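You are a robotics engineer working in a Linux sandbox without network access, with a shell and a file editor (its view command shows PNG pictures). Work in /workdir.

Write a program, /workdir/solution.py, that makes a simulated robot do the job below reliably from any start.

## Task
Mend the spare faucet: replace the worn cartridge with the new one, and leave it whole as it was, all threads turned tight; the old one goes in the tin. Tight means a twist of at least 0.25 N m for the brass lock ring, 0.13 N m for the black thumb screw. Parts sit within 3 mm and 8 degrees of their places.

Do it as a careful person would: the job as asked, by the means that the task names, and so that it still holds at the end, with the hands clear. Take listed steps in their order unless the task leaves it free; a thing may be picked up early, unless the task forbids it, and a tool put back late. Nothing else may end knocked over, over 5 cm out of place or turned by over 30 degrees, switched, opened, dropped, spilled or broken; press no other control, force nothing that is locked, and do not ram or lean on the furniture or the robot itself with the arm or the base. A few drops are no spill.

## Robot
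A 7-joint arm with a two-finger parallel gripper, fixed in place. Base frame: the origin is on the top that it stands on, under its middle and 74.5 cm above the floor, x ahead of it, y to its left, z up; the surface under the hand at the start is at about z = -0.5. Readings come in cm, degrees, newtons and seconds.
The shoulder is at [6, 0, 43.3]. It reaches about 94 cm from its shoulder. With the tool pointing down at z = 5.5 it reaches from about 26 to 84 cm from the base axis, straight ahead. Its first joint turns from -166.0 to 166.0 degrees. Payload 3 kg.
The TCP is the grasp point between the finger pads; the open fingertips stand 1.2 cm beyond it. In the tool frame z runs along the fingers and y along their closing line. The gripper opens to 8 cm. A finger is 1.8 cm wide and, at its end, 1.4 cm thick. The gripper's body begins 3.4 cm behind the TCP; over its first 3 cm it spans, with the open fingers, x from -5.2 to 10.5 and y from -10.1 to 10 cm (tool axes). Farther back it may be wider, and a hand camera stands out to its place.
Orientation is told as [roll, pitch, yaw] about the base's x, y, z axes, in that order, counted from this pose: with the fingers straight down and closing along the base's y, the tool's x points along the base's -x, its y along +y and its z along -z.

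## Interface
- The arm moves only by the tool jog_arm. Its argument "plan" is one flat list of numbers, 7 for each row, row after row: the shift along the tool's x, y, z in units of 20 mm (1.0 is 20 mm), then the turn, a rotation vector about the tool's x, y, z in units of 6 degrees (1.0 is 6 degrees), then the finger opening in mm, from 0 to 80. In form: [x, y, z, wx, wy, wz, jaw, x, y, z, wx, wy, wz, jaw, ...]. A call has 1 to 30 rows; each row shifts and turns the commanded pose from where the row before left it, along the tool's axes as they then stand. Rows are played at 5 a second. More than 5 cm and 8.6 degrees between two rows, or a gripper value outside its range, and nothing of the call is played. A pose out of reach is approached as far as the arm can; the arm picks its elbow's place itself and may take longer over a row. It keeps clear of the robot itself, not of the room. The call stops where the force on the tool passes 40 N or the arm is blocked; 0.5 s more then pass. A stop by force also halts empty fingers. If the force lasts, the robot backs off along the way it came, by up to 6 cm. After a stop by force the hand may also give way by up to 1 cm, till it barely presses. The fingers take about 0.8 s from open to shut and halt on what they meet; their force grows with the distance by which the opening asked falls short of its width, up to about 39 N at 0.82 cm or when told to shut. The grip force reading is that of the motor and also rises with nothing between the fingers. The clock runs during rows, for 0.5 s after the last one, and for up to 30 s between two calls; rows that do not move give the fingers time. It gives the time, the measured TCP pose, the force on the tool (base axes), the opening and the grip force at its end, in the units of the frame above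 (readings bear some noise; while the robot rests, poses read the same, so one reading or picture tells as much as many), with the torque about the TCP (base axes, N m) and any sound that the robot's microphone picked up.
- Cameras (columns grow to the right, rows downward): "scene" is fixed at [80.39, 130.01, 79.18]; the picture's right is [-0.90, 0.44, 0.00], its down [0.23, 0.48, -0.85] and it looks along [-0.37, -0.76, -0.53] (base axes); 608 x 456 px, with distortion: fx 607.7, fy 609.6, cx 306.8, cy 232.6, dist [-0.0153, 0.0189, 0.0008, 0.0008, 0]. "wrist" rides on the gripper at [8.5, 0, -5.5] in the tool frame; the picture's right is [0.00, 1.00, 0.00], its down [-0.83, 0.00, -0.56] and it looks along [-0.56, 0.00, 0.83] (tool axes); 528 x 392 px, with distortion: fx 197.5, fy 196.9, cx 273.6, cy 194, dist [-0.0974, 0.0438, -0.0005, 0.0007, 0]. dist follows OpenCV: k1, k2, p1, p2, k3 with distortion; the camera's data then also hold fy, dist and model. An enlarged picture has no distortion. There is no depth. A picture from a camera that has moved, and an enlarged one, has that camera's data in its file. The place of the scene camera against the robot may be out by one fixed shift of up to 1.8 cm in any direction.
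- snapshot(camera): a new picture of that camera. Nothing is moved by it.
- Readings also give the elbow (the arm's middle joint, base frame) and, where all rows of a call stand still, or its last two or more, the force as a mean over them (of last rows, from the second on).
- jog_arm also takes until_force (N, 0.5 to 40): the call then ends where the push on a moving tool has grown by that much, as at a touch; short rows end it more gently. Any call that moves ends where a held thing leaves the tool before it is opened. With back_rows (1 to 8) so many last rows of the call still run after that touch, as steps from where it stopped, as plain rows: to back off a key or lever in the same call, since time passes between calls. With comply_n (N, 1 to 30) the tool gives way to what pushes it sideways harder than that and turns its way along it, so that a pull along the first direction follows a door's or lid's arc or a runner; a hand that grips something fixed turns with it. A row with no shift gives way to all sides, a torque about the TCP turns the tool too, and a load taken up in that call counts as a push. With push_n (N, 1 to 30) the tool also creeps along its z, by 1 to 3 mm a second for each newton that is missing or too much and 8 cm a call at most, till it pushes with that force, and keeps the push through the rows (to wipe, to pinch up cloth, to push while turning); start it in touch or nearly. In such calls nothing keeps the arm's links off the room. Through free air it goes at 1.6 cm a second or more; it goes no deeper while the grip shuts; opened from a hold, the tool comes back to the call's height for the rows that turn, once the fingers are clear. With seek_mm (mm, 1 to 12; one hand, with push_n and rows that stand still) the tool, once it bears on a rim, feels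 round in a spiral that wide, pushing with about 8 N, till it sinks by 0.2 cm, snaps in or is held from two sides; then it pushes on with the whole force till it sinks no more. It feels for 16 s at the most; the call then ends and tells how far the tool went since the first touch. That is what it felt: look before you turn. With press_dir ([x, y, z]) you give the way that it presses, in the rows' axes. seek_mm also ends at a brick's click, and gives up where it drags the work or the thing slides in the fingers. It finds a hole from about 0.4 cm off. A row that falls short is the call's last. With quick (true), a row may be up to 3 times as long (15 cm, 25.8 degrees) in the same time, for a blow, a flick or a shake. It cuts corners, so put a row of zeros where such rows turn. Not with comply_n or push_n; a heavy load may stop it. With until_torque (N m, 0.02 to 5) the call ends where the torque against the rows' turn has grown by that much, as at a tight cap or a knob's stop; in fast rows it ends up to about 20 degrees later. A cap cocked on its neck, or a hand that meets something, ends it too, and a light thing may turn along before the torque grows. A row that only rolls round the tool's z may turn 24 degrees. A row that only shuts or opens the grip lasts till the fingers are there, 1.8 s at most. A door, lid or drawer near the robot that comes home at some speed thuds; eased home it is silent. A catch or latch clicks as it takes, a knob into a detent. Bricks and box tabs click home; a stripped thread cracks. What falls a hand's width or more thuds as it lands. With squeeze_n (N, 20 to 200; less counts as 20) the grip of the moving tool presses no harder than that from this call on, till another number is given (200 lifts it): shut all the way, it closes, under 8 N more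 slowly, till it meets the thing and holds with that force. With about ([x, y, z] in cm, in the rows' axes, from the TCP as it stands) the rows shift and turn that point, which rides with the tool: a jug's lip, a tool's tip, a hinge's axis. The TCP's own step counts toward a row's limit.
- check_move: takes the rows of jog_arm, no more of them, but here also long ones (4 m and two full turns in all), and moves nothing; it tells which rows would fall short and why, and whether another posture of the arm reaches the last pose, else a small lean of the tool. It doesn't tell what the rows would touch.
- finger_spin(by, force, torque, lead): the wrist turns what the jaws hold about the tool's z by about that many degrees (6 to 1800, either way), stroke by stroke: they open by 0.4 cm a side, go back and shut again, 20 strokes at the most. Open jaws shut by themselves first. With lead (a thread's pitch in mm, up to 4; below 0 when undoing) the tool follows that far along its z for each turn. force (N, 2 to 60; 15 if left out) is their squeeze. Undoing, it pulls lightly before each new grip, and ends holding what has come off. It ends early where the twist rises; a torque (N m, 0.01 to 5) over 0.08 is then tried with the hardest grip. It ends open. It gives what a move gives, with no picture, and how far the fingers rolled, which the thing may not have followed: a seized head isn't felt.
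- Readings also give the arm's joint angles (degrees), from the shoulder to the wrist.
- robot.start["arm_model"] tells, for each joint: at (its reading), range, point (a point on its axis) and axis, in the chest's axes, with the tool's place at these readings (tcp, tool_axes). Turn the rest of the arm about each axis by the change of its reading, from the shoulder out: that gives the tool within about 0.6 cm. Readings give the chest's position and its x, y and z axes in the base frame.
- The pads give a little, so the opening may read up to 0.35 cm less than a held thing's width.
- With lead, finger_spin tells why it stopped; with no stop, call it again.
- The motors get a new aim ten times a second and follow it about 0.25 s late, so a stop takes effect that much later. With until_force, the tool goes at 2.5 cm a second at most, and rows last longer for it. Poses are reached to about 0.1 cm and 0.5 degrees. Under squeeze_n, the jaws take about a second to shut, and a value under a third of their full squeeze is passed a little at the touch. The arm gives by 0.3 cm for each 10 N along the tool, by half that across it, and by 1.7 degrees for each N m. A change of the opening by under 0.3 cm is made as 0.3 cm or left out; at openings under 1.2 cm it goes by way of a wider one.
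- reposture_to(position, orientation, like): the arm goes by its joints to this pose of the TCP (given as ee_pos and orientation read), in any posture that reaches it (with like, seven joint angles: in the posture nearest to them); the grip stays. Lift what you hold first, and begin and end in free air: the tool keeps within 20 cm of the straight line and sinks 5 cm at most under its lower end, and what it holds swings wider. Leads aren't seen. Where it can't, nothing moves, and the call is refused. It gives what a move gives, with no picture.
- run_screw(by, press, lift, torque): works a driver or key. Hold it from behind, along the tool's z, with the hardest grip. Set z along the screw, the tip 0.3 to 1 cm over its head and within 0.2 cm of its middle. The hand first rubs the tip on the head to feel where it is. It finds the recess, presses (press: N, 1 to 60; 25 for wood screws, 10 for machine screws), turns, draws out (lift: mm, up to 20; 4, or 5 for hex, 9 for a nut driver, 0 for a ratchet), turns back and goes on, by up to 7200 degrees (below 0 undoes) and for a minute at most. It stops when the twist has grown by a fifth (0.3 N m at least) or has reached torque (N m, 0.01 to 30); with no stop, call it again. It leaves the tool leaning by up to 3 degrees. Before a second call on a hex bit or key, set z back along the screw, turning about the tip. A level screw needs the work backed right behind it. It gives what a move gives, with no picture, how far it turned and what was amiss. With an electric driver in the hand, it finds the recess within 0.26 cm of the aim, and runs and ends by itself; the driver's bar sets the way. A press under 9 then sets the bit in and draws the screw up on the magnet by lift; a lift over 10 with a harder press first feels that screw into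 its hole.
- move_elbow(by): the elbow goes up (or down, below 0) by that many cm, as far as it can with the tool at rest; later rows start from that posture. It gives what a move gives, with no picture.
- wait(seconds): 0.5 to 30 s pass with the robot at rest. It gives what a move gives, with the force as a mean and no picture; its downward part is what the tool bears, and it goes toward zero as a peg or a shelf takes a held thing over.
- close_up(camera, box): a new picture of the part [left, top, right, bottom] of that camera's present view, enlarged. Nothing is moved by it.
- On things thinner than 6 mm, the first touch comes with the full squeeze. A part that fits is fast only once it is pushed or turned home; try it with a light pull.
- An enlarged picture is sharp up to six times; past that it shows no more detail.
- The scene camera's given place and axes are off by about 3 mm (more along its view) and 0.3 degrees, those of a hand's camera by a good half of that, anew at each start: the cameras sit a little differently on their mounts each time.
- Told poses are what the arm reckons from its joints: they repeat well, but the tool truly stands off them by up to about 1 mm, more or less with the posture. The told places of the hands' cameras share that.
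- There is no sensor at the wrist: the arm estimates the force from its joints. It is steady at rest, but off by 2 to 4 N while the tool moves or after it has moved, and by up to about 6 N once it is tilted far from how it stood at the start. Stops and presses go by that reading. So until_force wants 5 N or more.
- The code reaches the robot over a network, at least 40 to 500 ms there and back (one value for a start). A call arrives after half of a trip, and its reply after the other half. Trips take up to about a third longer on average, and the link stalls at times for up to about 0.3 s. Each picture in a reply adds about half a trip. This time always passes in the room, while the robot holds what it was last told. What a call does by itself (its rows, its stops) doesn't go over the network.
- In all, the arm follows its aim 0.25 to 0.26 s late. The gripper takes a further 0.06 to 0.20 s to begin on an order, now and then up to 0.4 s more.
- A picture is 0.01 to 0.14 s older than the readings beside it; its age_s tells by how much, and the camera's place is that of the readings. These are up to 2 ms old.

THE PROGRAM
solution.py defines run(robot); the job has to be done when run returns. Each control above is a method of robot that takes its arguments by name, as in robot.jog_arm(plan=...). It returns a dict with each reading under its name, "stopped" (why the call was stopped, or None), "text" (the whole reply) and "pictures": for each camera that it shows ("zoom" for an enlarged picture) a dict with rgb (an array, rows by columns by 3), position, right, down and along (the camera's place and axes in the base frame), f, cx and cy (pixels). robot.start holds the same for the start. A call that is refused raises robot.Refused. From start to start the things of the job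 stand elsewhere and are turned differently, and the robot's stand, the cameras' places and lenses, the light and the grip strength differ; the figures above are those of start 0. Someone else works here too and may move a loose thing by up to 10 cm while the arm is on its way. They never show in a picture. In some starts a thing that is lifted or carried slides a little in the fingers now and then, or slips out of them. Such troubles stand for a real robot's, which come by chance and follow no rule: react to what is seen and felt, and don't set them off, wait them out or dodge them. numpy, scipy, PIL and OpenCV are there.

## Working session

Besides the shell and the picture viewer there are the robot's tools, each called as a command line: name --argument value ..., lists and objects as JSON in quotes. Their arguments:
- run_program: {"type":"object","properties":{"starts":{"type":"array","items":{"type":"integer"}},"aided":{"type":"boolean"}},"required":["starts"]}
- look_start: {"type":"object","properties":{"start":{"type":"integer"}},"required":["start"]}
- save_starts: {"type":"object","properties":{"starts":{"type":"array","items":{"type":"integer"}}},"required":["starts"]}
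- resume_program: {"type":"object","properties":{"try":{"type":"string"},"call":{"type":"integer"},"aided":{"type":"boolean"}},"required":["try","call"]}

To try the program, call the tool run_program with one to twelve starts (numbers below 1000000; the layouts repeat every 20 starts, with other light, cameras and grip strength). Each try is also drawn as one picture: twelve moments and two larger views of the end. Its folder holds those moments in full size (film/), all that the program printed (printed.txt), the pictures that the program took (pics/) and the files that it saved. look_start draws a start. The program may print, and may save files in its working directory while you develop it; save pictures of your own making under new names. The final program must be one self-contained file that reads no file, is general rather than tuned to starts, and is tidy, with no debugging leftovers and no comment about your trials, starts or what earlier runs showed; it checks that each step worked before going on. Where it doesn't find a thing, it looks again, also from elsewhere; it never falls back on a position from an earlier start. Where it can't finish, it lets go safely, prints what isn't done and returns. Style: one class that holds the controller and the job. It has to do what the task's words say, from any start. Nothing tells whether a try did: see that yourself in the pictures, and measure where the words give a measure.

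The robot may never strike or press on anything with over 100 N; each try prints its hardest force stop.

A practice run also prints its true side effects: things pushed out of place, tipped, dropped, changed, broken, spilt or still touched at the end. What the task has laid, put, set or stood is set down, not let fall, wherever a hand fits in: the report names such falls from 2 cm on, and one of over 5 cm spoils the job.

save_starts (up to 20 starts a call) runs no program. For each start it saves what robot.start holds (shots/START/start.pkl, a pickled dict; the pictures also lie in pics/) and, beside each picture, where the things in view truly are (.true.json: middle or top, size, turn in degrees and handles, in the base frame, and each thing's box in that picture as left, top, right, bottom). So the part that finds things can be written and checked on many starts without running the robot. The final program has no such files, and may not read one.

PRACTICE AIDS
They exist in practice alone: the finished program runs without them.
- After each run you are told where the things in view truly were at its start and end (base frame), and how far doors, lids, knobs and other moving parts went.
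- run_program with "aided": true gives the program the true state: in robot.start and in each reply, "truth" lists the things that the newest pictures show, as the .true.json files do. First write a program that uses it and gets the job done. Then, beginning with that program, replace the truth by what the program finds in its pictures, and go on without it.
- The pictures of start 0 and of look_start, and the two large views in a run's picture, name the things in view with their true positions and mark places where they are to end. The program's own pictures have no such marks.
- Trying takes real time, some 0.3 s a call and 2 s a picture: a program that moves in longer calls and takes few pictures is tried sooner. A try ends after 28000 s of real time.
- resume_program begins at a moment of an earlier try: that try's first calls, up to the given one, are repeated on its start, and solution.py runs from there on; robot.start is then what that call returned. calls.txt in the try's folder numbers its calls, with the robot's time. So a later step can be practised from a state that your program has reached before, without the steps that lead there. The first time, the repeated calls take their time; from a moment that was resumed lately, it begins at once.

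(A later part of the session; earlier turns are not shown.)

```bash
cd /workdir; sed -n 900,1390p dev/main.py
```

```text
        glance = self.see_tin if name == 'tin' else self.see_faucet
        if not any(glance() for lookout in self.lookouts(name) for _ in self.circle(lookout)):
            raise RuntimeError(f'the {name} is nowhere to be seen')

    def first_views(self):
        """The scene camera's view, then the wrist camera's as the hand turns on the spot."""
        picture = self.robot.snapshot(camera='scene')['pictures']['scene']
        paleness = picture['rgb'].min(-1)
        yield study(picture, np.eye(4), tint_of(picture['rgb'][paleness >= np.percentile(paleness, 70)]), [])
        for wrist in (-45, -135, 45, 135):
            self.centre_elbow()
            self.go(over(self.aim, 0, wrist))
            yield self.look()

    def find_board(self):
        """Find the green board, go to it level, as there may be shelves overhead, and chart it from above."""
        for view in self.first_views():
            found = patches(chart(view, self.floor)[GREEN] > 0)
            if found and len(found[0]) > 1500:
                break
        else:
            raise RuntimeError('the board is nowhere to be seen')
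        middle = within_radii(shift(*found[0].mean(0)), 42, 65)
        self.go(over(middle, max(self.aim[2, 3], 33), -90))
        votes = 0
        for wrist in (-135, -45, 45, 135):
            self.centre_elbow()
            self.go(over(middle, 38, wrist))
            votes += chart(self.look(), self.floor)[GREEN]
        self.board, self.board_size = rectangle((patches(votes > 0) or found)[0], self.floor)

    def calibrate(self):
        """Measure the faucet's pose and size, and the camera's error on its mount, from views all round."""
        sights, rows, eyes = [], [], []
        for height, wrist in ((28, 60), (20, 125), (20, 40), (20, -45), (20, -130), (28, -120)):
            if not (self.travel(over(self.pose('faucet'), self.floor + height - self.pose('faucet')[2, 3], wrist))
                    and self.see('faucet', [1, 1, 1, 0.3, 0.3, 4])):
                raise RuntimeError('the faucet is not where it was')
            sights.append((self.view, visible(self.view, self.shape('faucet'), self.pose('faucet'))))
            eyes.append(self.view.camera[:3, 3])
            rows.append(np.c_[np.eye(3), -self.tool[:3, :2], eyes[-1] - self.pose('faucet')[:3, 3]])
        *position, x, y, scale = np.linalg.lstsq(np.vstack(rows), np.concatenate(eyes), rcond=None)[0]
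        rough = shift(*position) @ turn(z=heading(self.pose('faucet')))

        def mount_error(by):
            return inv(self.mount) @ shift(*by[6:8]) @ self.mount @ turn(*by[8:11])

        def place(view, by):
            return view.camera @ inv(view.camera @ mount_error(by)) @ rough @ nudge(by) @ scaling(scale + by[11])

        slack = np.array([1, 1, 1, 0.1, 0.1, 3, 0.3, 0.3, 0.3, 0.3, 0.3, 0.05])
        by = polish(sights, place, np.r_[np.zeros(6), x, y, np.zeros(4)], slack, (5, 4, 3, 2, 2) + (1.5,) * 6)
        if min(match(view, self.shape('faucet'), place(view, by)) for view, _ in sights) < FAIR_MATCH:
            raise RuntimeError('the views of the faucet disagree')
        self.mount_error = self.mount_error @ mount_error(by)
        self.settle(rough[2, 3] + by[2], self.scale * (scale + by[11]))
        self.note('faucet', 'room', rough @ shift(*by[:3]) @ turn(z=by[5]))
        # Views cannot tell the faucet's height from the camera's own; a touch on the lever does.
        offset = self.press('lever')
        self.mount_error = inv(self.mount) @ shift(z=-offset) @ self.mount @ self.mount_error
        self.settle(self.floor + offset, self.scale)

    def settle(self, floor, scale):
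        """Adopt a new height of the board and a new size of the parts."""
        if abs(floor - self.floor) > 2 or abs(scale - 1) > 0.15:
            raise RuntimeError('the measures of the faucet disagree')
        for name, (carrier, relative) in self.places.items():
            relative[2, 3] += PARTS[name].seat * (scale - self.scale) if carrier in self.places else floor - self.floor
        self.floor = self.board[2, 3] = floor
        self.scale = scale
        self.solids.update(faucet_solids(scale))

    def survey(self):
        self.find_board()
        for name in ('faucet', 'tin', 'new'):
            self.note(name, 'lost', self.board)
        self.find('faucet')
        if (inv(self.board) @ self.pose('faucet'))[0, 0] < 0:
            self.board = self.board @ turn(z=180)
        self.fence('faucet')
        self.calibrate()
        self.find('tin')
        self.find('new')
        # With the lever's height known by touch, a touch on the board settles the size of things.
        spots, costs = self.free_spots([[0, 0, 0]])
        offset = self.touch(spots @ shift(z=TIP) @ FINGERS_DOWN, costs, 8)
        self.settle(self.floor + offset, self.scale - offset / (PARTS['lever'].seat + PARTS['lever'].top))

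    # ------------------------------------------------------------ handling

    def recover(self, name):
        """Find a part, or what carries it, if that is lost."""
        if 'lost' in self.chain(name):
            self.find(self.chain(name)[-2])

    def reach(self, name, goals, costs, lift):
        """Hover over one of some tool poses, given in a thing's frame, and make sure that it is there; tell which."""
        found_again = False
        for _ in range(5):
            base, expected = self.chain(name)[-2], self.pose(name)
            chosen = self.approach([expected @ goal for goal in goals], costs, lift, base)
            if not (self.see_standing(base) or found_again):
                self.find(base)
                found_again = spacing(expected, self.pose(name)) < 0.6
            elif spacing(expected, self.pose(name)) < 0.6 and norm(rotvec(inv(expected) @ self.pose(name))) < 12:
                return chosen
        raise RuntimeError(f'the {name} part cannot be made out from nearby')

    def grip(self, goal, width, squeeze=200):
        """Bring the open fingers round a part of some width and close them on it."""
        if spacing(self.aim, goal) < 1:
            self.go(shift(z=max(self.aim[2, 3] - goal[2, 3], 0)) @ goal)
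        if not self.go(goal, 2.5, 8) and self.tool[2, 3] > goal[2, 3] + 0.3:
            raise RuntimeError('the fingers met something on their way to a part')
        self.fingers(0, squeeze)
        if abs(self.state['width'] - width) > (0.25 if goal[2, 2] < -0.9 else 0.45):
            raise RuntimeError('the fingers missed a part')

    def let_go(self):
        self.fingers(self.state['width'] + PLAY)

    def back_off(self, by, speed, target=None):
        """Move up, straight or along the fingers, whichever leaves more room."""
        self.go(self.roomiest([shift(z=by) @ self.aim, self.aim @ shift(z=-by)], target), speed)

    def draw_out(self):
        """Move sideways from under whatever overhangs the hand or its load."""
        for length, yaw in [(0, 0), *product((3, 6, 9), range(0, 360, 30))]:
            out = shift(*length * turn(z=yaw)[:3, 0]) @ self.aim
            legs = (self.clearance(between(*leg, 1.0)) for leg in ((self.aim, out), (out, shift(z=10) @ out)))
            if all(gaps.min() > min(gaps[0] - 0.2, 1) for gaps in legs):
                return self.go(out, 2.5, 10)
        return False

    def release(self, carrier, pose):
        """Ease the push on the held part, let go of it and lift the hand away."""
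        name = self.held()
        self.note(name, carrier, pose)
        self.rise(self.tool[2, 3] - self.aim[2, 3])
        self.let_go()
        self.back_off(4.5, 8, self.chain(name)[-2])

    def touch(self, goals, costs, force):
        """Push down with the fingertips at the best of some tool poses; tell how far above it they stop."""
        goal = goals[self.approach(goals, costs, 4.5, 'faucet')]
        if self.steer(shift(z=1.2) @ goal, 2.5, 8):
            self.steer(shift(z=-1.8) @ goal, min(0.8, 10 / force), force)
        height = self.tool[2, 3] - goal[2, 3]
        self.go(shift(z=max(height, 0) + 4.5) @ goal)
        return height

    def press(self, name, wrist=0):
        """Press on a fitted part; tell how far above its seat it stands."""
        part = PARTS[name]
        goals = [self.seat(name) @ turn(z=yaw) @ shift(z=part.top * self.scale + TIP) @ FINGERS_DOWN
                 for yaw in range(0, 360, part.grips)]
        self.fingers(part.straddle * self.scale)
        return self.touch(goals, [abs(wrist_turn(goal) - wrist) / 10 for goal in goals], part.push)

    def pull(self, height):
        """Lift the held part to a height above its seat; False where it sticks or the faucet hangs on it."""
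        return self.rise(max(height - self.height(self.held()), 0), 1.5, 32) and self.state['contact_force'][2] > -9

    def pick(self, name, goals, costs, width):
        """Grip a part with the best of some grasps and lift it clear; False where none can be reached."""
        self.fingers(width + PLAY)
        try:
            chosen = self.reach(name, goals, costs, 5 if 'faucet' in self.chain(name) else 3.5)
        except LookupError:
            return False
        carrier, pose, fitted = self.places[name][0], self.pose(name), 'faucet' in self.chain(name)
        self.grip(pose @ goals[chosen], width)
        self.note(name, 'hand')
        self.places[name][1][1, 3] = inv(goals[chosen])[1, 3]
        if not fitted:
            self.back_off(1.8, 3)
            self.draw_out()
        elif not (self.rise(0.8, 0.5, 14 if name in FASTENERS else 32)
                  and self.pull(PARTS[name].entry) and self.pull(PARTS[name].clear)):
            self.go(pose @ goals[chosen], 1.0, 26)
            self.release(carrier, pose)
            self.threaded.add(FASTENERS.get(name, name))
            raise RuntimeError(f'the {name} part does not come off')
        if self.chain('screw')[1] == name:
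            self.note('screw', name, self.seat('screw'))
        self.see_held()
        return True

    def shove(self, name):
        """Push a loose part that the fingers cannot get round toward the open."""
        if self.places[name][0] != 'room' or self.lies_in_tin(name):
            raise LookupError(f'the hand cannot get at the {name} part')
        self.fingers(0.1)
        points = apply(self.pose(name), skin(self.solids[name]))
        others, length = self.shape('room', [name]) + self.furniture, self.dice.uniform(3, 9)
        strokes, costs = [], []
        for way in (turn(z=yaw) for yaw in range(0, 360, 20)):
            steps = way @ [shift(x) for x in np.linspace(0, length, 4)] @ inv(way)
            track = apply(steps[1:], points)
            merit = (6 * min(*distance(track, others), 1) + 2 * distance(track[-1] + [0, 0, 5], others)
                     + 20 * self.on_board(track[-1, :, :2], 1).mean())
            x, y, z = apply(inv(way), points).T
            lanes = y.mean(), y.min() + 0.5, y.max() - 0.5
            for lane, spin, lean in product(lanes, range(0, 360, 45), (0, 25, -25, 45, -45)):
                met = abs(y - lane) < 1.4
                level = z[met].max() - 0.8
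                start = way @ shift(x[met & (z > level)].min() - 2, lane, level) @ turn(z=spin) @ turn(y=lean)
                strokes.append(steps @ start @ shift(z=TIP) @ FINGERS_DOWN)
                costs.append(abs(lane - y.mean()) + abs(lean) / 10 + strain(strokes[-1][-1]) - merit)
        strokes = np.array(strokes)
        blocked = np.min([self.clearance(strokes[:, i], name) for i in (1, 2, 3)], 0) < 0.3
        stroke = strokes[self.approach(strokes[:, 0], np.where(blocked, np.inf, costs), 2.5)]
        if self.go(stroke[0], 2.0, 8):
            self.go(stroke[-1], 1.5, 8)
        self.back_off(3, 3, name)
        self.find(name)

    def take(self, name):
        """Get a part into a grip from its top, first freeing it and righting it on the board if need be."""
        for other in PARTS if self.setbacks > 1 else ():
            if other == name or self.places[other][0] == 'room' and spacing(self.pose(other), self.pose(name)) < 12:
                self.find(other)
        for _ in range(7):
            self.fence(name)
            if FASTENERS.get(name) in self.threaded:
                self.unscrew(FASTENERS[name])
            from_top = self.pick(name, *top_grasps(name, self.scale))
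            if from_top and (name == 'screw' or tilt(FINGERS_DOWN @ self.places[name][1]) < 35):
                return
            spares = spare_grasps(name, self.scale, self.solids[name], self.pose(name))
            if from_top or any(self.pick(name, *grasps) for grasps in spares):
                self.park()
            else:
                self.shove(name)
        raise RuntimeError(f'the {name} part cannot be gripped from its top')

    def set_down(self, spots, costs, lift, target=None):
        """Set the held part on the best of some spots."""
        name = self.held()
        spot = spots[self.approach([spot @ inv(self.places[name][1]) for spot in spots], costs, lift, target)]
        self.see_held()
        if target == 'tin' and not (self.see_tin() and self.in_tin(spot[:2, 3])):
            raise RuntimeError('the tin is not where it was')
        goal = spot @ inv(self.places[name][1])
        self.go(shift(z=lift) @ goal)
        self.go(shift(z=0.6) @ goal, 2.5, 6)
        self.go(shift(z=-1.4) @ goal, 0.8, 6)
        if self.tool[2, 3] > goal[2, 3] + 0.9:
            raise RuntimeError(f'something lies under the {name} part')
        self.release('room', shift(*(self.pose(name) - spot)[:2, 3]) @ spot)
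        if tilt(spot) > 1 or not self.see_standing(name):
            self.find(name)

    def free_spots(self, extent):
        """Poses on the board with room for something that spans some points, and their costs."""
        things = skin(self.shape('room'), 9)
        tall = things[things[:, 2] > self.floor + 4.5]
        green = ndimage.uniform_filter(1.0 * chart(self.look(), self.floor)[GREEN], 12)
        wide, long = self.board_size - 3.1
        spots, costs = [], []
        for x, y, yaw in product(np.arange(wide, -wide, -2), np.arange(-long, long, 2), range(0, 360, 45)):
            spot = self.board @ shift(x, y) @ turn(z=yaw)
            points = apply(spot, np.array(extent))[:, :2]
            room, elbow_room = (norm(points[:, None] - others[:, :2], axis=-1).min() for others in (things, tall))
            if room > 3.2 and 29 < radius(spot) < 76 and self.on_board(points, 3).all():
                spots.append(spot)
                costs.append(np.interp(room, [3, 5, 7], [10, 2, 0]) + max(0, 12 - elbow_room) / 2 - green[cell(spot)]
                             + 8 * ~self.on_board(spot[:2, 3], 5) + max(0, 4 - x) / 2
                             + max(0, abs(radius(spot) - 50) - 17) / 2 + spacing(spot, self.tool) / 20)
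        return np.reshape(spots, (-1, 4, 4)), np.array(costs)

    def park(self):
        """Leave the held part on a roomy place, as upright as its grip allows, where the hand can come at its top."""
        name = self.held()
        spots, costs = self.free_spots([[x, 0, 0] for x in ((-3.3, 0.7, 4.2) if name == 'lever' else (0,))])
        way = turn(z=np.degrees(np.arctan2(*self.places[name][1][2, 1::-1])))
        lean = turn(y=48) if name in ('lever', 'screw') else turn(y=26) @ turn(z=180)
        regrasps = spots @ shift(z=2) @ way @ lean @ FINGERS_DOWN
        bother = [min(strain(goal), 50) for goal in regrasps] + 50 * (self.clearance(regrasps) < 0.6)
        for gap, angle in product((0, 0.7), TILTS[name]):
            rest = shift(z=gap) @ resting(self.solids[name], way @ turn(y=angle) @ inv(way))
            with suppress(LookupError):
                return self.set_down(spots @ rest, costs + bother * (angle >= 90), 1.5)
        raise LookupError(f'there is no place for the {name} part')

    def push_home(self, name):
        """Push the held cartridge down against its seal, in short steps that each make up for the arm's give."""
        home = shift(z=-self.height(name) - 0.25) @ self.tool
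        for _ in range(25):
            gap, step = (self.tool - home)[2, 3], min(0.6, GIVE * (FIRM_PUSH - self.state['contact_force'][2]))
            if not (self.steer(shift(z=max(gap - step, 0)) @ home, 0.5, FIRM_PUSH) and 0.1 < step < gap):
                break

    def insert(self, name):
        """Lower the held part onto its seat, feeling for the way in where it lands on a rim."""
        part = PARTS[name]
        seats = [shift(z=part.seat * self.scale) @ turn(z=yaw) for yaw in range(0, 360, part.seats)]
        for _ in range(3):
            goals = [seat @ inv(self.places[name][1]) for seat in seats]
            seat = seats[self.reach(part.carrier, goals, np.zeros(len(seats)), part.clear)]
            for height in (part.clear - 0.3, part.entry + 0.5):
                if not self.see_held():
                    raise RuntimeError(f'the {name} part sits askew in the fingers')
                goal = self.pose(part.carrier) @ seat @ inv(self.places[name][1])
                self.steer(shift(z=height) @ goal, 2.0, 8)
            self.steer(shift(z=part.entry + 0.25) @ goal, 0.8, 6)
            self.steer(shift(z=-0.6) @ goal, 0.8, 6)
            if self.height(name) > (part.entry - 0.15 if name == 'new' else 0.75):
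                self.play([self.aim] * 3, push_n=6, seek_mm=3, press_dir=(-self.aim[2, :3]).tolist())
            if name == 'new':
                self.push_home(name)
            if name == 'lever':  # left cocked, it would flick the screw out when pressed level
                self.see_held()
            if self.height(name) < 0.9 and tilt(self.pose(name)) < 8:
                return self.release(part.carrier, self.seat(name))
            self.rise(part.clear - self.height(name), 1.5, 32)
        raise RuntimeError(f'the {name} part does not go on')

    # ------------------------------------------------------------ threads

    def grip_thread(self, name, height, wrist, squeeze):
        """Swing the open fingers round a threaded part, some height above its seat, and grip it."""
        goal = over(self.seat(name), PARTS[name].tips * self.scale + TIP + height, wrist)
        self.roll(wrist_turn(self.aim) - wrist, 110)
        self.grip(goal, PARTS[name].width * self.scale, squeeze)

    def hover_thread(self, name, wrist):
        self.fingers(PARTS[name].width * self.scale + PLAY)
        goal = over(self.seat(name), PARTS[name].tips * self.scale + TIP, wrist)
        self.reach('faucet', [inv(self.pose('faucet')) @ goal @ turn(z=yaw) for yaw in (0, 120, 240)], [0, 5, 5], 5)

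    def unscrew(self, name):
        """Turn a part until it lifts freely, and leave it resting on its thread."""
        thread = THREADS[name]
        self.hover_thread(name, -110)
        self.grip_thread(name, 0, -110, 200)
        self.roll(-45, 25)
        self.let_go()
        for stroke in range(14):
            self.grip_thread(name, thread.pitch * min(stroke * 220 / 360, thread.turns), -110, 20)
            free = self.roll(-220, until_torque=RUNNING_TWIST)
            loose = (stroke > 2 or not free) and self.rise(0.6, 0.6, 7)
            if loose:
                self.rise(-0.5, 1.0)
            self.let_go()
            if loose:
                self.note(name, PARTS[name].carrier, shift(z=thread.pitch * thread.turns) @ self.seat(name))
                self.threaded.remove(name)
                return self.rise(5)
        raise RuntimeError(f'the {name} does not come undone')

    def twist(self, limit=np.inf):
        """The torque met while rolling on in small steps, which stop at a limit."""
        readings = []
        while len(readings) < 10:
            self.roll(2.5)
            readings.append(self.state['moment'][2])
            if len(readings) > 1 and min(readings[-2:]) > limit:
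                return min(readings[-2:])
        return np.mean(readings[2:])

    def tighten(self, name):
        """Run a part down its thread with a light grip, then turn it with the hardest until it resists twice."""
        thread = THREADS[name]
        self.hover_thread(name, 110)
        turns_left = thread.turns
        for _ in range(24):
            self.grip_thread(name, thread.pitch * max(turns_left, 0), 125, 20)
            self.rise(-0.15)
            free = self.roll(190, 35, until_torque=RUNNING_TWIST)
            turns_left -= (125 - wrist_turn(self.aim)) / 360
            self.let_go()
            if (turns_left < 0 or not free) and self.feels_tight(name):
                break
        else:
            raise RuntimeError(f'the {name} does not tighten')
        self.rise(5)
        self.note(name, PARTS[name].carrier, self.seat(name))
        if self.press(name) > 0.2:
            raise RuntimeError(f'the {name} binds above its seat')

    def feels_tight(self, name):
        thread = THREADS[name]
        wrist, idle = wrist_turn(self.aim), self.twist()
        for _ in range(2):
            self.grip_thread(name, 0, wrist, 200)
            twist = self.twist(idle + thread.ample) - idle
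            self.let_go()
            if twist < thread.tight:
                return False
        return True

    # ------------------------------------------------------------ the job

    def remove(self, name):
        """Take a part off the faucet and stand it on the board."""
        self.recover(name)
        if 'faucet' in self.chain(name):
            self.take(name)
            self.park()

    def discard(self, name):
        """Stand a part in the tin."""
        self.recover(name)
        if self.setbacks:
            self.find('tin')
        if not self.lies_in_tin(name):
            self.take(name)
            along = [0, *np.linspace(-1, 1, 4) * (self.tin_size[1] - 3.3)]
            spots = [self.pose('tin') @ shift(0, y, TIN_FLOOR) @ turn(z=yaw)
                     for y, yaw in product(along, range(0, 360, 45))]
            self.set_down(spots, [spacing(spot, self.pose('tin')) for spot in spots], 5, 'tin')
        if not self.lies_in_tin(name):
            raise RuntimeError(f'the {name} part is not in the tin')

    def fit(self, name):
        """Put a part on the faucet, and press it home unless it is threaded."""
        self.recover(name)
        self.take(name)
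        self.insert(name)
        if name not in THREADS:
            for wrist in (0, -90, 45):
                height = self.press(name, wrist)
                if abs(height) < 0.15 + 0.02 * self.setbacks:
                    return
            self.note(name, PARTS[name].carrier if height > 0 else 'lost', shift(z=height) @ self.seat(name))
            raise RuntimeError(f'the {name} part is not home')

    def fasten(self, name):
        """Fit a threaded part, unless it is felt to rest on its thread already, and tighten it."""
        self.recover(name)
        if 'faucet' in self.chain(name) and not -0.3 < self.press(name) < 0.9:
            self.note(name, 'lost')
        if 'faucet' not in self.chain(name):
            self.fit(name)
        self.tighten(name)

    def get_clear(self):
        """Put down whatever is held and lift the hand away."""
        try:
            if self.held():
                name = self.held()
                on_faucet = spacing(self.pose(name), self.pose('faucet')) < 3
                self.rise(max(PARTS[name].clear - self.height(name), 0) if on_faucet else 1.5, 1.5, 32)
                self.park()
        except self.troubles:
            if self.held():
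                self.rise(self.floor - self.aim[2, 3], 2.0, 6)
                self.release('lost', self.pose(self.held()))
        self.fingers(self.state['width'] + 1.5 if self.opening == 0 else self.opening)
        for _ in range(12):  # a wrist that has turned over follows only a little at a time, and is turned back aloft
            with suppress(RuntimeError):
                self.go(within_reach(shift(z=np.clip(self.floor + 24 - self.aim[2, 3], 0, 6)) @ self.aim))
            if abs(self.state['joint angles'][4]) < 90:
                return
        aloft = over(within_radii(shift(*self.aim[:2, 3]), 34, 70), 32, 0)
        self.reposture(aloft, [easy_heading(aloft) - 45, 0, 0, 130, 0, 40, 0])

    def attempt(self, step, *arguments):
        """Try a step a few times, getting clear after each setback; tell the last setback if it never works."""
        setback = None
        for self.setbacks in range(6):
            try:
                if setback:
                    self.get_clear()
                step(*arguments)
                return None
            except self.troubles as trouble:
                setback = trouble
        return setback

    def mend(self):
        steps = [('find the faucet, the tin and the new cartridge', self.survey),
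                 ('take off the thumb screw and the lever', self.remove, 'lever'),
                 ('take off the dome', self.remove, 'dome'),
                 ('take off the lock ring', self.remove, 'ring'),
                 ('put the worn cartridge in the tin', self.discard, 'worn'),
                 ('fit the new cartridge', self.fit, 'new'),
                 ('fit and tighten the lock ring', self.fasten, 'ring'),
                 ('fit the dome', self.fit, 'dome'),
                 ('fit the lever', self.fit, 'lever'),
                 ('fit and tighten the thumb screw', self.fasten, 'screw')]
        setback = None
        while steps and not (setback := self.attempt(*steps[0][1:])):
            del steps[0]
        self.attempt(self.get_clear)
        print(f'Not done ({setback}): ' + '; '.join(step[0] for step in steps) if steps else 'The faucet is mended.')


def run(robot):
    FaucetMender(robot).mend()
```

```bash
cd /workdir; cp dev/main.py solution.py; cp dev/main.py dev/main_084.py; awk 'length>120' solution.py; python3 -m pyflakes solution.py 2>&1 | head; python3 -c "import solution"
```

```text
python3.13: No module named pyflakes
```

run_program --starts '[148,149,150,151,152,153,154,155,156,157,158,159]'

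```text
start 148: the program ran to its end; ended at 1291 s after 680 calls; force stops 0; side effects: none; picture: runs/084_start148/film.png
truly, at the start (base frame, cm): new cartridge middle [33.9, 27.0, 4.3], turned 116.0 degrees; tap lever middle [48.2, 40.5, 14.2], turned -139.0 degrees; chrome dome middle [50.4, 38.0, 11.2], turned -139.0 degrees; black thumb screw middle [50.4, 38.0, 14.7], turned -139.0 degrees; scrap top [59.7, 58.5, 1.1], turned -139.0 degrees; spare faucet middle [48.3, 40.4, 5.8], turned -139.0 degrees; tap parts board middle [46.9, 42.1, 0.2], turned -139.0 degrees
truly, at the end (base frame, cm): tap lever middle [48.3, 40.6, 14.2], turned -139.0 degrees; chrome dome middle [50.4, 38.0, 11.2], turned -155.0 degrees; black thumb screw middle [50.4, 38.0, 14.7], turned 36.0 degrees; worn cartridge middle [58.2, 57.5, 4.7], turned -95.0 degrees; scrap top [59.7, 58.5, 1.1], turned -139.0 degrees; spare faucet middle [48.3, 40.4, 5.8], turned -139.0 degrees; tap parts board middle [46.9, 42.1, 0.2], turned -139.0 degrees; tap leaflet middle [65.3, 21.0, 12.9], turned -139.0 degrees; tin middle [59.7, 58.5, 2.1], turned -139.0 degrees
The faucet is mended.

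start 149: the program ran to its end; ended at 1853 s after 1084 calls; force stops 0; side effects: none; picture: runs/084_start149/film.png
truly, at the start (base frame, cm): new cartridge middle [28.6, -1.7, 3.9], turned 163.0 degrees; tap lever middle [46.3, 8.6, 13.2], turned -169.0 degrees; chrome dome middle [46.8, 5.5, 10.3], turned -169.0 degrees; black thumb screw middle [46.8, 5.5, 13.7], turned -169.0 degrees; scrap top [65.0, 17.8, 0.8], turned -169.0 degrees; tap leaflet middle [47.9, -19.5, 13.0], turned -172.0 degrees; spare faucet middle [46.3, 8.4, 5.3], turned -169.0 degrees
truly, at the end (base frame, cm): tap lever middle [46.1, 8.4, 13.2], turned -167.0 degrees; chrome dome middle [46.8, 5.3, 10.3], turned -136.0 degrees; black thumb screw middle [46.8, 5.3, 13.7], turned -83.0 degrees; worn cartridge middle [64.5, 17.4, 4.2], turned -124.0 degrees; scrap top [65.1, 17.9, 0.8], turned -169.0 degrees; spare faucet middle [46.3, 8.3, 5.3], turned -171.0 degrees; tap parts board middle [45.9, 10.5, 0.0], turned -169.0 degrees; tap leaflet middle [47.9, -19.5, 13.0], turned -172.0 degrees; tin middle [65.1, 17.9, 1.7], turned -169.0 degrees
The faucet is mended.

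start 150: the program ran to its end; ended at 1220 s after 717 calls; force stops 0; side effects: none; picture: runs/084_start150/film.png
truly, at the start (base frame, cm): new cartridge middle [11.0, 34.8, 3.6], turned -148.0 degrees; tap lever middle [8.9, 48.4, 13.5], turned -102.0 degrees; chrome dome middle [12.3, 47.7, 10.6], turned -102.0 degrees; black thumb screw middle [12.3, 47.7, 14.2], turned -110.0 degrees; scrap top [7.5, 70.6, 0.4], turned -102.0 degrees; tap leaflet middle [32.7, 36.3, 12.5], turned -104.0 degrees; spare faucet middle [9.1, 48.3, 5.1], turned -102.0 degrees
truly, at the end (base frame, cm): tap lever middle [8.9, 48.2, 13.6], turned -99.0 degrees; chrome dome middle [12.2, 47.6, 10.6], turned -47.0 degrees; black thumb screw middle [12.2, 47.6, 14.2], turned 69.0 degrees; worn cartridge middle [7.3, 70.6, 4.0], turned -147.0 degrees; scrap top [7.4, 70.6, 0.4], turned -102.0 degrees; spare faucet middle [9.1, 48.3, 5.1], turned -103.0 degrees; tap parts board middle [6.9, 48.8, -0.5], turned -102.0 degrees; tap leaflet middle [32.7, 36.3, 12.5], turned -104.0 degrees; tin middle [7.4, 70.6, 1.3], turned -102.0 degrees
The faucet is mended.

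start 151: the program ran to its end; ended at 1110 s after 653 calls; force stops 0; side effects: none; picture: runs/084_start151/film.png
truly, at the start (base frame, cm): new cartridge middle [43.1, 17.2, 3.7], turned 125.0 degrees; tap lever middle [47.4, 28.9, 13.3], turned -142.0 degrees; chrome dome middle [49.4, 26.3, 10.5], turned -142.0 degrees; black thumb screw middle [49.4, 26.3, 14.0], turned -85.0 degrees; scrap top [59.9, 45.7, 0.5], turned -142.0 degrees; tap leaflet middle [68.0, 4.6, 12.8], turned -140.0 degrees
truly, at the end (base frame, cm): tap lever middle [47.4, 28.9, 13.4], turned -144.0 degrees; chrome dome middle [49.4, 26.2, 10.5], turned -142.0 degrees; black thumb screw middle [49.4, 26.2, 13.9], turned -123.0 degrees; worn cartridge middle [59.9, 45.8, 4.1], turned -97.0 degrees; scrap top [59.9, 45.7, 0.5], turned -142.0 degrees; spare faucet middle [47.5, 28.7, 5.2], turned -143.0 degrees; tap parts board middle [46.2, 30.4, -0.3], turned -142.0 degrees; tin middle [59.9, 45.7, 1.4], turned -142.0 degrees; tap leaflet middle [68.0, 4.6, 12.8], turned -140.0 degrees
The faucet is mended.

start 152: the program ran to its end; ended at 1122 s after 675 calls; force stops 0; side effects: none; picture: runs/084_start152/film.png
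truly, at the start (base frame, cm): new cartridge middle [17.0, 26.5, 3.7], turned -163.0 degrees; tap lever middle [16.2, 44.2, 13.0], turned -101.0 degrees; chrome dome middle [19.4, 43.6, 10.2], turned -101.0 degrees; black thumb screw middle [19.4, 43.6, 13.7], turned -38.0 degrees; scrap top [14.3, 65.0, 0.6], turned -101.0 degrees; tap leaflet middle [40.1, 34.8, 12.4], turned -97.0 degrees; spare faucet middle [16.4, 44.2, 5.1], turned -101.0 degrees; tap parts board middle [14.2, 44.6, -0.2], turned -101.0 degrees
truly, at the end (base frame, cm): tap lever middle [16.2, 44.3, 13.1], turned -101.0 degrees; chrome dome middle [19.4, 43.6, 10.2], turned -101.0 degrees; black thumb screw middle [19.4, 43.6, 13.6], turned -65.0 degrees; worn cartridge middle [14.4, 65.1, 4.1], turned -56.0 degrees; scrap top [14.3, 65.0, 0.6], turned -101.0 degrees; spare faucet middle [16.4, 44.3, 5.1], turned -101.0 degrees; tap parts board middle [14.2, 44.7, -0.2], turned -101.0 degrees; tap leaflet middle [40.1, 34.8, 12.4], turned -97.0 degrees; tin middle [14.3, 65.0, 1.5], turned -101.0 degrees
The faucet is mended.

start 153: the program ran to its end; ended at 1234 s after 618 calls; force stops 0; side effects: none; picture: runs/084_start153/film.png
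truly, at the start (base frame, cm): new cartridge middle [32.0, 13.5, 3.9], turned -140.0 degrees; tap lever middle [42.6, 27.5, 13.3], turned -142.0 degrees; chrome dome middle [44.6, 24.9, 10.5], turned -142.0 degrees; black thumb screw middle [44.6, 24.9, 14.0], turned -70.0 degrees; scrap top [55.6, 45.1, 0.8], turned -142.0 degrees; tap parts board middle [41.3, 29.1, -0.1], turned -142.0 degrees
truly, at the end (base frame, cm): tap lever middle [42.4, 27.1, 13.4], turned -139.0 degrees; chrome dome middle [44.5, 24.7, 10.5], turned 140.0 degrees; black thumb screw middle [44.5, 24.7, 13.9], turned -133.0 degrees; worn cartridge middle [55.3, 45.0, 4.3], turned -90.0 degrees; scrap top [55.6, 45.1, 0.8], turned -142.0 degrees; spare faucet middle [42.7, 27.2, 5.3], turned -144.0 degrees; tap parts board middle [41.3, 29.1, -0.1], turned -142.0 degrees; tap leaflet middle [53.3, 1.8, 13.4], turned -137.0 degrees; tin middle [55.6, 45.1, 1.8], turned -142.0 degrees
The faucet is mended.

start 154: the program ran to its end; ended at 1283 s after 663 calls; force stops 0; side effects: none; picture: runs/084_start154/film.png
truly, at the start (base frame, cm): new cartridge middle [46.0, 16.6, 3.7], turned -3.0 degrees; tap lever middle [54.0, 21.9, 13.1], turned -145.0 degrees; chrome dome middle [55.9, 19.3, 10.3], turned -145.0 degrees; black thumb screw middle [55.9, 19.3, 13.8], turned 174.0 degrees; scrap top [68.2, 39.0, 0.6], turned -145.0 degrees; tap leaflet middle [69.1, -2.4, 13.7], turned -154.0 degrees; spare faucet middle [54.1, 21.8, 5.2], turned -145.0 degrees
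truly, at the end (base frame, cm): tap lever middle [54.0, 21.8, 13.2], turned -142.0 degrees; chrome dome middle [55.9, 19.3, 10.3], turned -146.0 degrees; black thumb screw middle [55.9, 19.3, 13.7], turned 31.0 degrees; worn cartridge middle [68.3, 39.0, 4.1], turned -100.0 degrees; scrap top [68.3, 39.0, 0.6], turned -145.0 degrees; spare faucet middle [54.2, 21.8, 5.2], turned -146.0 degrees; tap parts board middle [52.9, 23.6, -0.2], turned -145.0 degrees; tap leaflet middle [69.1, -2.4, 13.7], turned -154.0 degrees; tin middle [68.3, 39.0, 1.5], turned -145.0 degrees
The faucet is mended.

start 155: the program ran to its end; ended at 1302 s after 698 calls; force stops 0; side effects: none; picture: runs/084_start155/film.png
truly, at the start (base frame, cm): new cartridge middle [53.3, 7.5, 4.0], turned 175.0 degrees; tap lever middle [56.4, 21.3, 13.3], turned -148.0 degrees; chrome dome middle [58.1, 18.6, 10.5], turned -148.0 degrees; black thumb screw middle [58.1, 18.6, 13.8], turned -148.0 degrees; scrap top [70.9, 37.3, 1.0], turned -148.0 degrees; tap leaflet middle [68.0, -4.6, 12.9], turned -153.0 degrees; spare faucet middle [56.5, 21.2, 5.4], turned -148.0 degrees; tap parts board middle [55.3, 23.0, 0.2], turned -148.0 degrees
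truly, at the end (base frame, cm): tap lever middle [56.3, 21.1, 13.3], turned -145.0 degrees; chrome dome middle [58.0, 18.5, 10.5], turned -149.0 degrees; black thumb screw middle [58.0, 18.5, 13.8], turned -90.0 degrees; worn cartridge middle [70.8, 37.3, 4.4], turned -101.0 degrees; scrap top [71.0, 37.4, 1.0], turned -148.0 degrees; spare faucet middle [56.5, 21.1, 5.4], turned -149.0 degrees; tap parts board middle [55.3, 23.0, 0.2], turned -148.0 degrees; tap leaflet middle [68.0, -4.6, 12.9], turned -153.0 degrees; tin middle [71.0, 37.4, 1.9], turned -148.0 degrees
The faucet is mended.

start 156: the program ran to its end; ended at 1045 s after 629 calls; force stops 0; side effects: none; picture: runs/084_start156/film.png
truly, at the start (base frame, cm): new cartridge middle [35.9, 17.4, 3.9], turned 116.0 degrees; tap lever middle [48.7, 34.4, 13.6], turned -132.0 degrees; chrome dome middle [51.1, 32.2, 10.7], turned -132.0 degrees; black thumb screw middle [51.1, 32.2, 14.2], turned 2.0 degrees; scrap top [57.9, 53.7, 0.7], turned -132.0 degrees
truly, at the end (base frame, cm): tap lever middle [48.8, 34.3, 13.6], turned -134.0 degrees; chrome dome middle [51.2, 32.1, 10.7], turned -133.0 degrees; black thumb screw middle [51.2, 32.1, 14.1], turned -102.0 degrees; worn cartridge middle [58.1, 54.1, 4.3], turned -90.0 degrees; scrap top [58.0, 53.7, 0.7], turned -132.0 degrees; spare faucet middle [48.9, 34.2, 5.4], turned -133.0 degrees; tap parts board middle [47.2, 35.8, -0.1], turned -132.0 degrees; tap leaflet middle [71.1, 13.5, 13.7], turned -141.0 degrees; tin middle [58.0, 53.7, 1.7], turned -132.0 degrees
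The faucet is mended.

start 157: the program ran to its end; ended at 1437 s after 869 calls; force stops 0; side effects: none; picture: runs/084_start157/film.png
truly, at the start (base frame, cm): new cartridge middle [45.5, 23.4, 3.5], turned 94.0 degrees; tap lever middle [55.2, 26.4, 12.9], turned -147.0 degrees; chrome dome middle [57.0, 23.7, 10.1], turned -147.0 degrees; black thumb screw middle [57.0, 23.7, 13.6], turned -128.0 degrees; scrap top [69.2, 42.5, 0.4], turned -147.0 degrees; tap leaflet middle [71.9, 1.8, 12.6], turned -139.0 degrees
truly, at the end (base frame, cm): tap lever middle [55.3, 26.3, 13.0], turned -147.0 degrees; chrome dome middle [57.0, 23.6, 10.1], turned -147.0 degrees; black thumb screw middle [57.0, 23.6, 13.5], turned 122.0 degrees; worn cartridge middle [69.3, 42.6, 3.9], turned -101.0 degrees; scrap top [69.2, 42.5, 0.4], turned -147.0 degrees; spare faucet middle [55.3, 26.2, 4.9], turned -147.0 degrees; tap parts board middle [54.2, 28.0, -0.4], turned -147.0 degrees; tap leaflet middle [71.9, 1.8, 12.6], turned -139.0 degrees; tin middle [69.2, 42.5, 1.3], turned -147.0 degrees
The faucet is mended.

start 158: the program ran to its end; ended at 1040 s after 610 calls; force stops 0; side effects: none; picture: runs/084_start158/film.png
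truly, at the start (base frame, cm): new cartridge middle [42.4, 3.1, 3.6], turned 171.0 degrees; tap lever middle [56.0, 13.5, 13.1], turned -166.0 degrees; chrome dome middle [56.8, 10.4, 10.2], turned -166.0 degrees; black thumb screw middle [56.8, 10.4, 13.6], turned -166.0 degrees; scrap top [74.8, 24.2, 0.4], turned -166.0 degrees; tap leaflet middle [55.0, -12.9, 13.2], turned -165.0 degrees; spare faucet middle [56.1, 13.4, 5.0], turned -166.0 degrees
truly, at the end (base frame, cm): tap lever middle [56.1, 13.4, 13.1], turned -169.0 degrees; chrome dome middle [56.7, 10.2, 10.2], turned -166.0 degrees; black thumb screw middle [56.7, 10.2, 13.6], turned -37.0 degrees; worn cartridge middle [74.8, 24.2, 3.9], turned -121.0 degrees; scrap top [74.8, 24.2, 0.4], turned -166.0 degrees; spare faucet middle [56.1, 13.3, 5.0], turned -168.0 degrees; tap parts board middle [55.6, 15.5, -0.4], turned -166.0 degrees; tap leaflet middle [55.0, -12.9, 13.2], turned -165.0 degrees; tin middle [74.8, 24.2, 1.3], turned -166.0 degrees
The faucet is mended.

start 159: the program ran to its end; ended at 1557 s after 824 calls; force stops 0; side effects: none; picture: runs/084_start159/film.png
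truly, at the start (base frame, cm): new cartridge middle [44.5, 25.9, 3.6], turned 103.0 degrees; tap lever middle [49.2, 40.6, 13.3], turned -133.0 degrees; chrome dome middle [51.5, 38.4, 10.3], turned -133.0 degrees; black thumb screw middle [51.5, 38.4, 13.8], turned -68.0 degrees; scrap top [58.6, 59.4, 0.5], turned -133.0 degrees; tap leaflet middle [69.7, 22.2, 12.4], turned -132.0 degrees; spare faucet middle [49.3, 40.5, 5.1], turned -133.0 degrees
truly, at the end (base frame, cm): tap lever middle [49.2, 40.6, 13.3], turned -136.0 degrees; chrome dome middle [51.5, 38.3, 10.3], turned -150.0 degrees; black thumb screw middle [51.5, 38.3, 13.8], turned 1.0 degrees; worn cartridge middle [57.0, 57.6, 4.0], turned -90.0 degrees; scrap top [58.6, 59.5, 0.5], turned -133.0 degrees; spare faucet middle [49.3, 40.5, 5.1], turned -135.0 degrees; tap parts board middle [47.6, 42.1, -0.4], turned -133.0 degrees; tap leaflet middle [69.7, 22.2, 12.4], turned -132.0 degrees; tin middle [58.6, 59.5, 1.4], turned -133.0 degrees
The faucet is mended.
```

```bash
cd /workdir; for s in $(seq 148 159); do echo -n "$s: closeups $(grep -c close_up runs/084_start$s/calls.txt) seeks $(grep -c seek runs/084_start$s/calls.txt) elbow $(grep -c move_elbow runs/084_start$s/calls.txt) repost $(grep -c reposture runs/084_start$s/calls.txt) check $(grep -c check_move runs/084_start$s/calls.txt)"; echo; done; head -c 1200 runs/084_start149/calls.txt; ls runs/084_start149; cat dev/sheet.py
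```

```text
148: closeups 69 seeks 0 elbow 0 repost 12 check 46
149: closeups 147 seeks 0 elbow 0 repost 50 check 121
150: closeups 80 seeks 0 elbow 0 repost 21 check 57
151: closeups 69 seeks 0 elbow 0 repost 13 check 46
152: closeups 69 seeks 0 elbow 0 repost 20 check 46
153: closeups 69 seeks 0 elbow 0 repost 17 check 46
154: closeups 72 seeks 0 elbow 0 repost 10 check 49
155: closeups 69 seeks 0 elbow 0 repost 12 check 46
156: closeups 72 seeks 0 elbow 0 repost 15 check 49
157: closeups 87 seeks 0 elbow 0 repost 19 check 64
158: closeups 69 seeks 0 elbow 0 repost 16 check 46
159: closeups 97 seeks 0 elbow 1 repost 20 check 68
1 0.2 s snapshot
2 3.4 s jog_arm
3 4.9 s reposture_to
4 6.9 s jog_arm
5 7.1 s close_up
6 10.5 s jog_arm
7 10.8 s close_up
8 14.3 s jog_arm
9 14.5 s close_up
10 17.9 s jog_arm
11 18.2 s close_up
12 18.6 s check_move
13 20.4 s jog_arm
14 21.8 s reposture_to
15 26.9 s jog_arm
16 27.1 s close_up
17 27.6 s close_up
18 32.2 s check_move
19 34.9 s jog_arm
20 35.8 s jog_arm
21 36.0 s close_up
22 38.4 s check_move
23 41.3 s jog_arm
24 45.4 s jog_arm
25 45.6 s close_up
26 48.3 s check_move
27 51.8 s jog_arm
28 52.8 s jog_arm
29 53.0 s close_up
30 55.7 s check_move
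31 59.0 s jog_arm
32 60.5 s reposture_to
33 61.4 s jog_arm
34 61.7 s close_up
35 64.5 s check_move
36 67.8 s jog_arm
37 68.7 s jog_arm
38 69.0 s close_up
39 71.6 s check_move
40 73.6 s jog_arm
41 74.6 s jog_arm
42 74.8 s close_up
43 79.3 s jog_arm
44 79.6 s check_move
45 85.1 s jog_arm
46 86.5 s reposture_to
47 90.8 s jog_arm
48 93.0 s jog_arm
49 96.0 s jog_arm
50 97.3 s jog_arm
51 97.6 s check_move
52 101.3 s jog_arm
53 102.3 s jog_arm
54 102.5 s close_up
55 104.9 s check_move
56 109.0 s jog_arm
57 110.0 s jog_arm
58 110.3 s close_up
59 112.2 s check_move
60 116.2 s jog_arm
61 117.1 s jog_arm
62 117.3 s close_up
63 117.7 s check_mcalls.txt
film
film.png
pics
printed.txt
solution.py
import sys,glob,os
from PIL import Image, ImageDraw
out=sys.argv[1]
W=int(os.environ.get("W",100)); H=W*74//100; C=1900//W; A=int(os.environ.get("A",0)); B=int(os.environ.get("B",9999))
sheets=[]
for run in sys.argv[2:]:
    fs=sorted(glob.glob(f'runs/{run}/pics/*zoom*.png'), key=lambda f:int(os.path.basename(f).split('_')[0]))
    fs=[f for f in fs if A<=int(os.path.basename(f).split("_")[0])<=B]
    im=Image.new('RGB',(W*C,H*((len(fs)+C-1)//C)+14))
    d=ImageDraw.Draw(im); d.text((2,1),run,fill=(255,255,255))
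    for i,f in enumerate(fs):
        im.paste(Image.open(f).convert('RGB').resize((W,H)),(W*(i%C),14+H*(i//C)))
        d.text((W*(i%C)+2,H*(i//C)+16),os.path.basename(f).split('_')[0],fill=(255,255,0))
    sheets.append(im)
im=Image.new('RGB',(W*C,sum(s.height for s in sheets))); y=0
for s in sheets: im.paste(s,(0,y)); y+=s.height
im.save(out)
```

View /workdir/runs/084_start149/film.png

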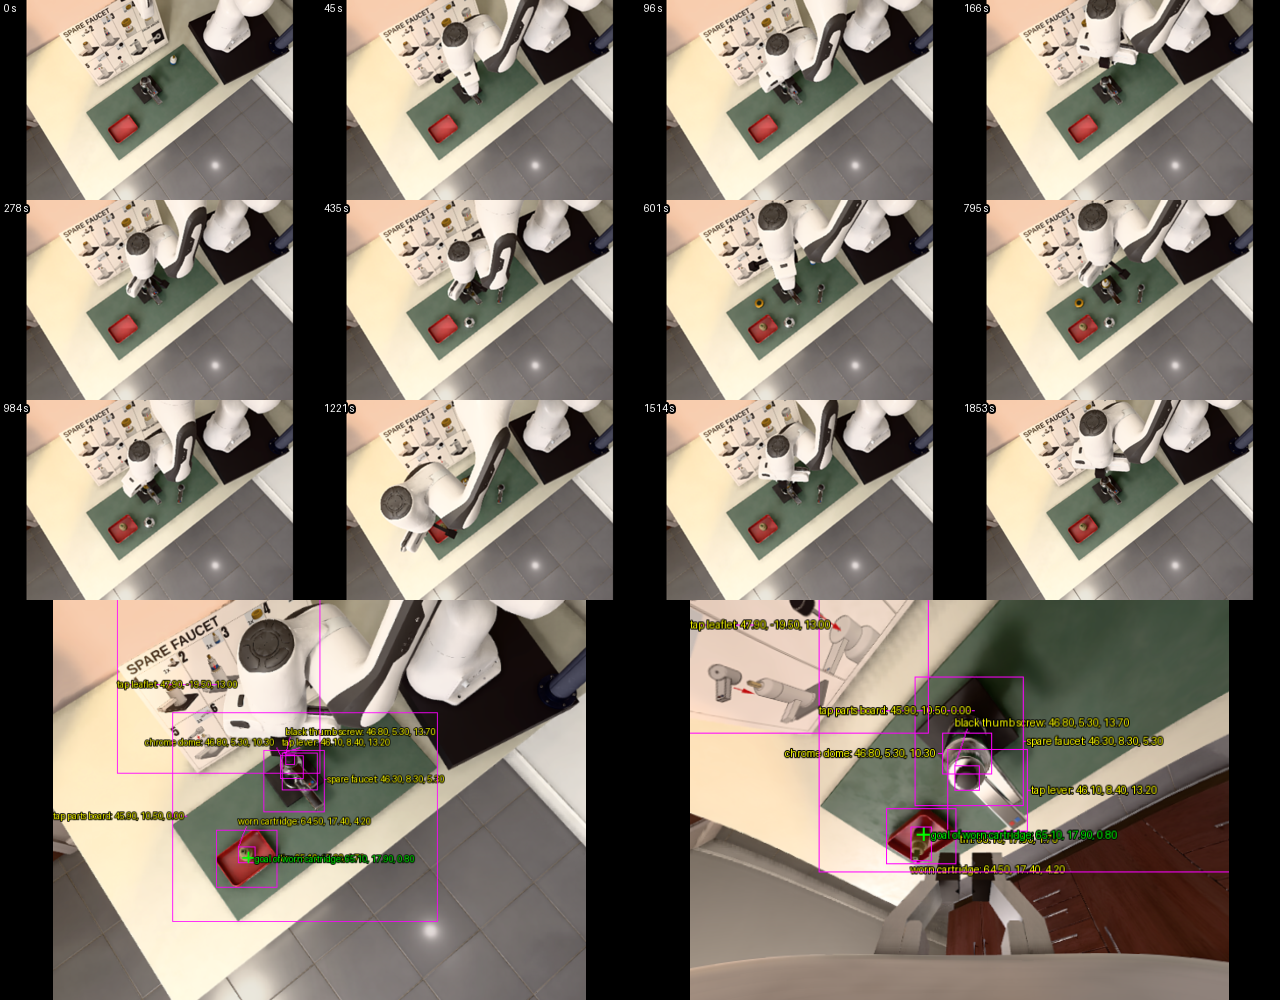

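```bash
cd /workdir; W=120 python3 dev/sheet.py /tmp/s149.png 084_start149; W=120 python3 dev/sheet.py /tmp/s157.png 084_start150 084_start157 084_start159
```

```text
(no output)
```

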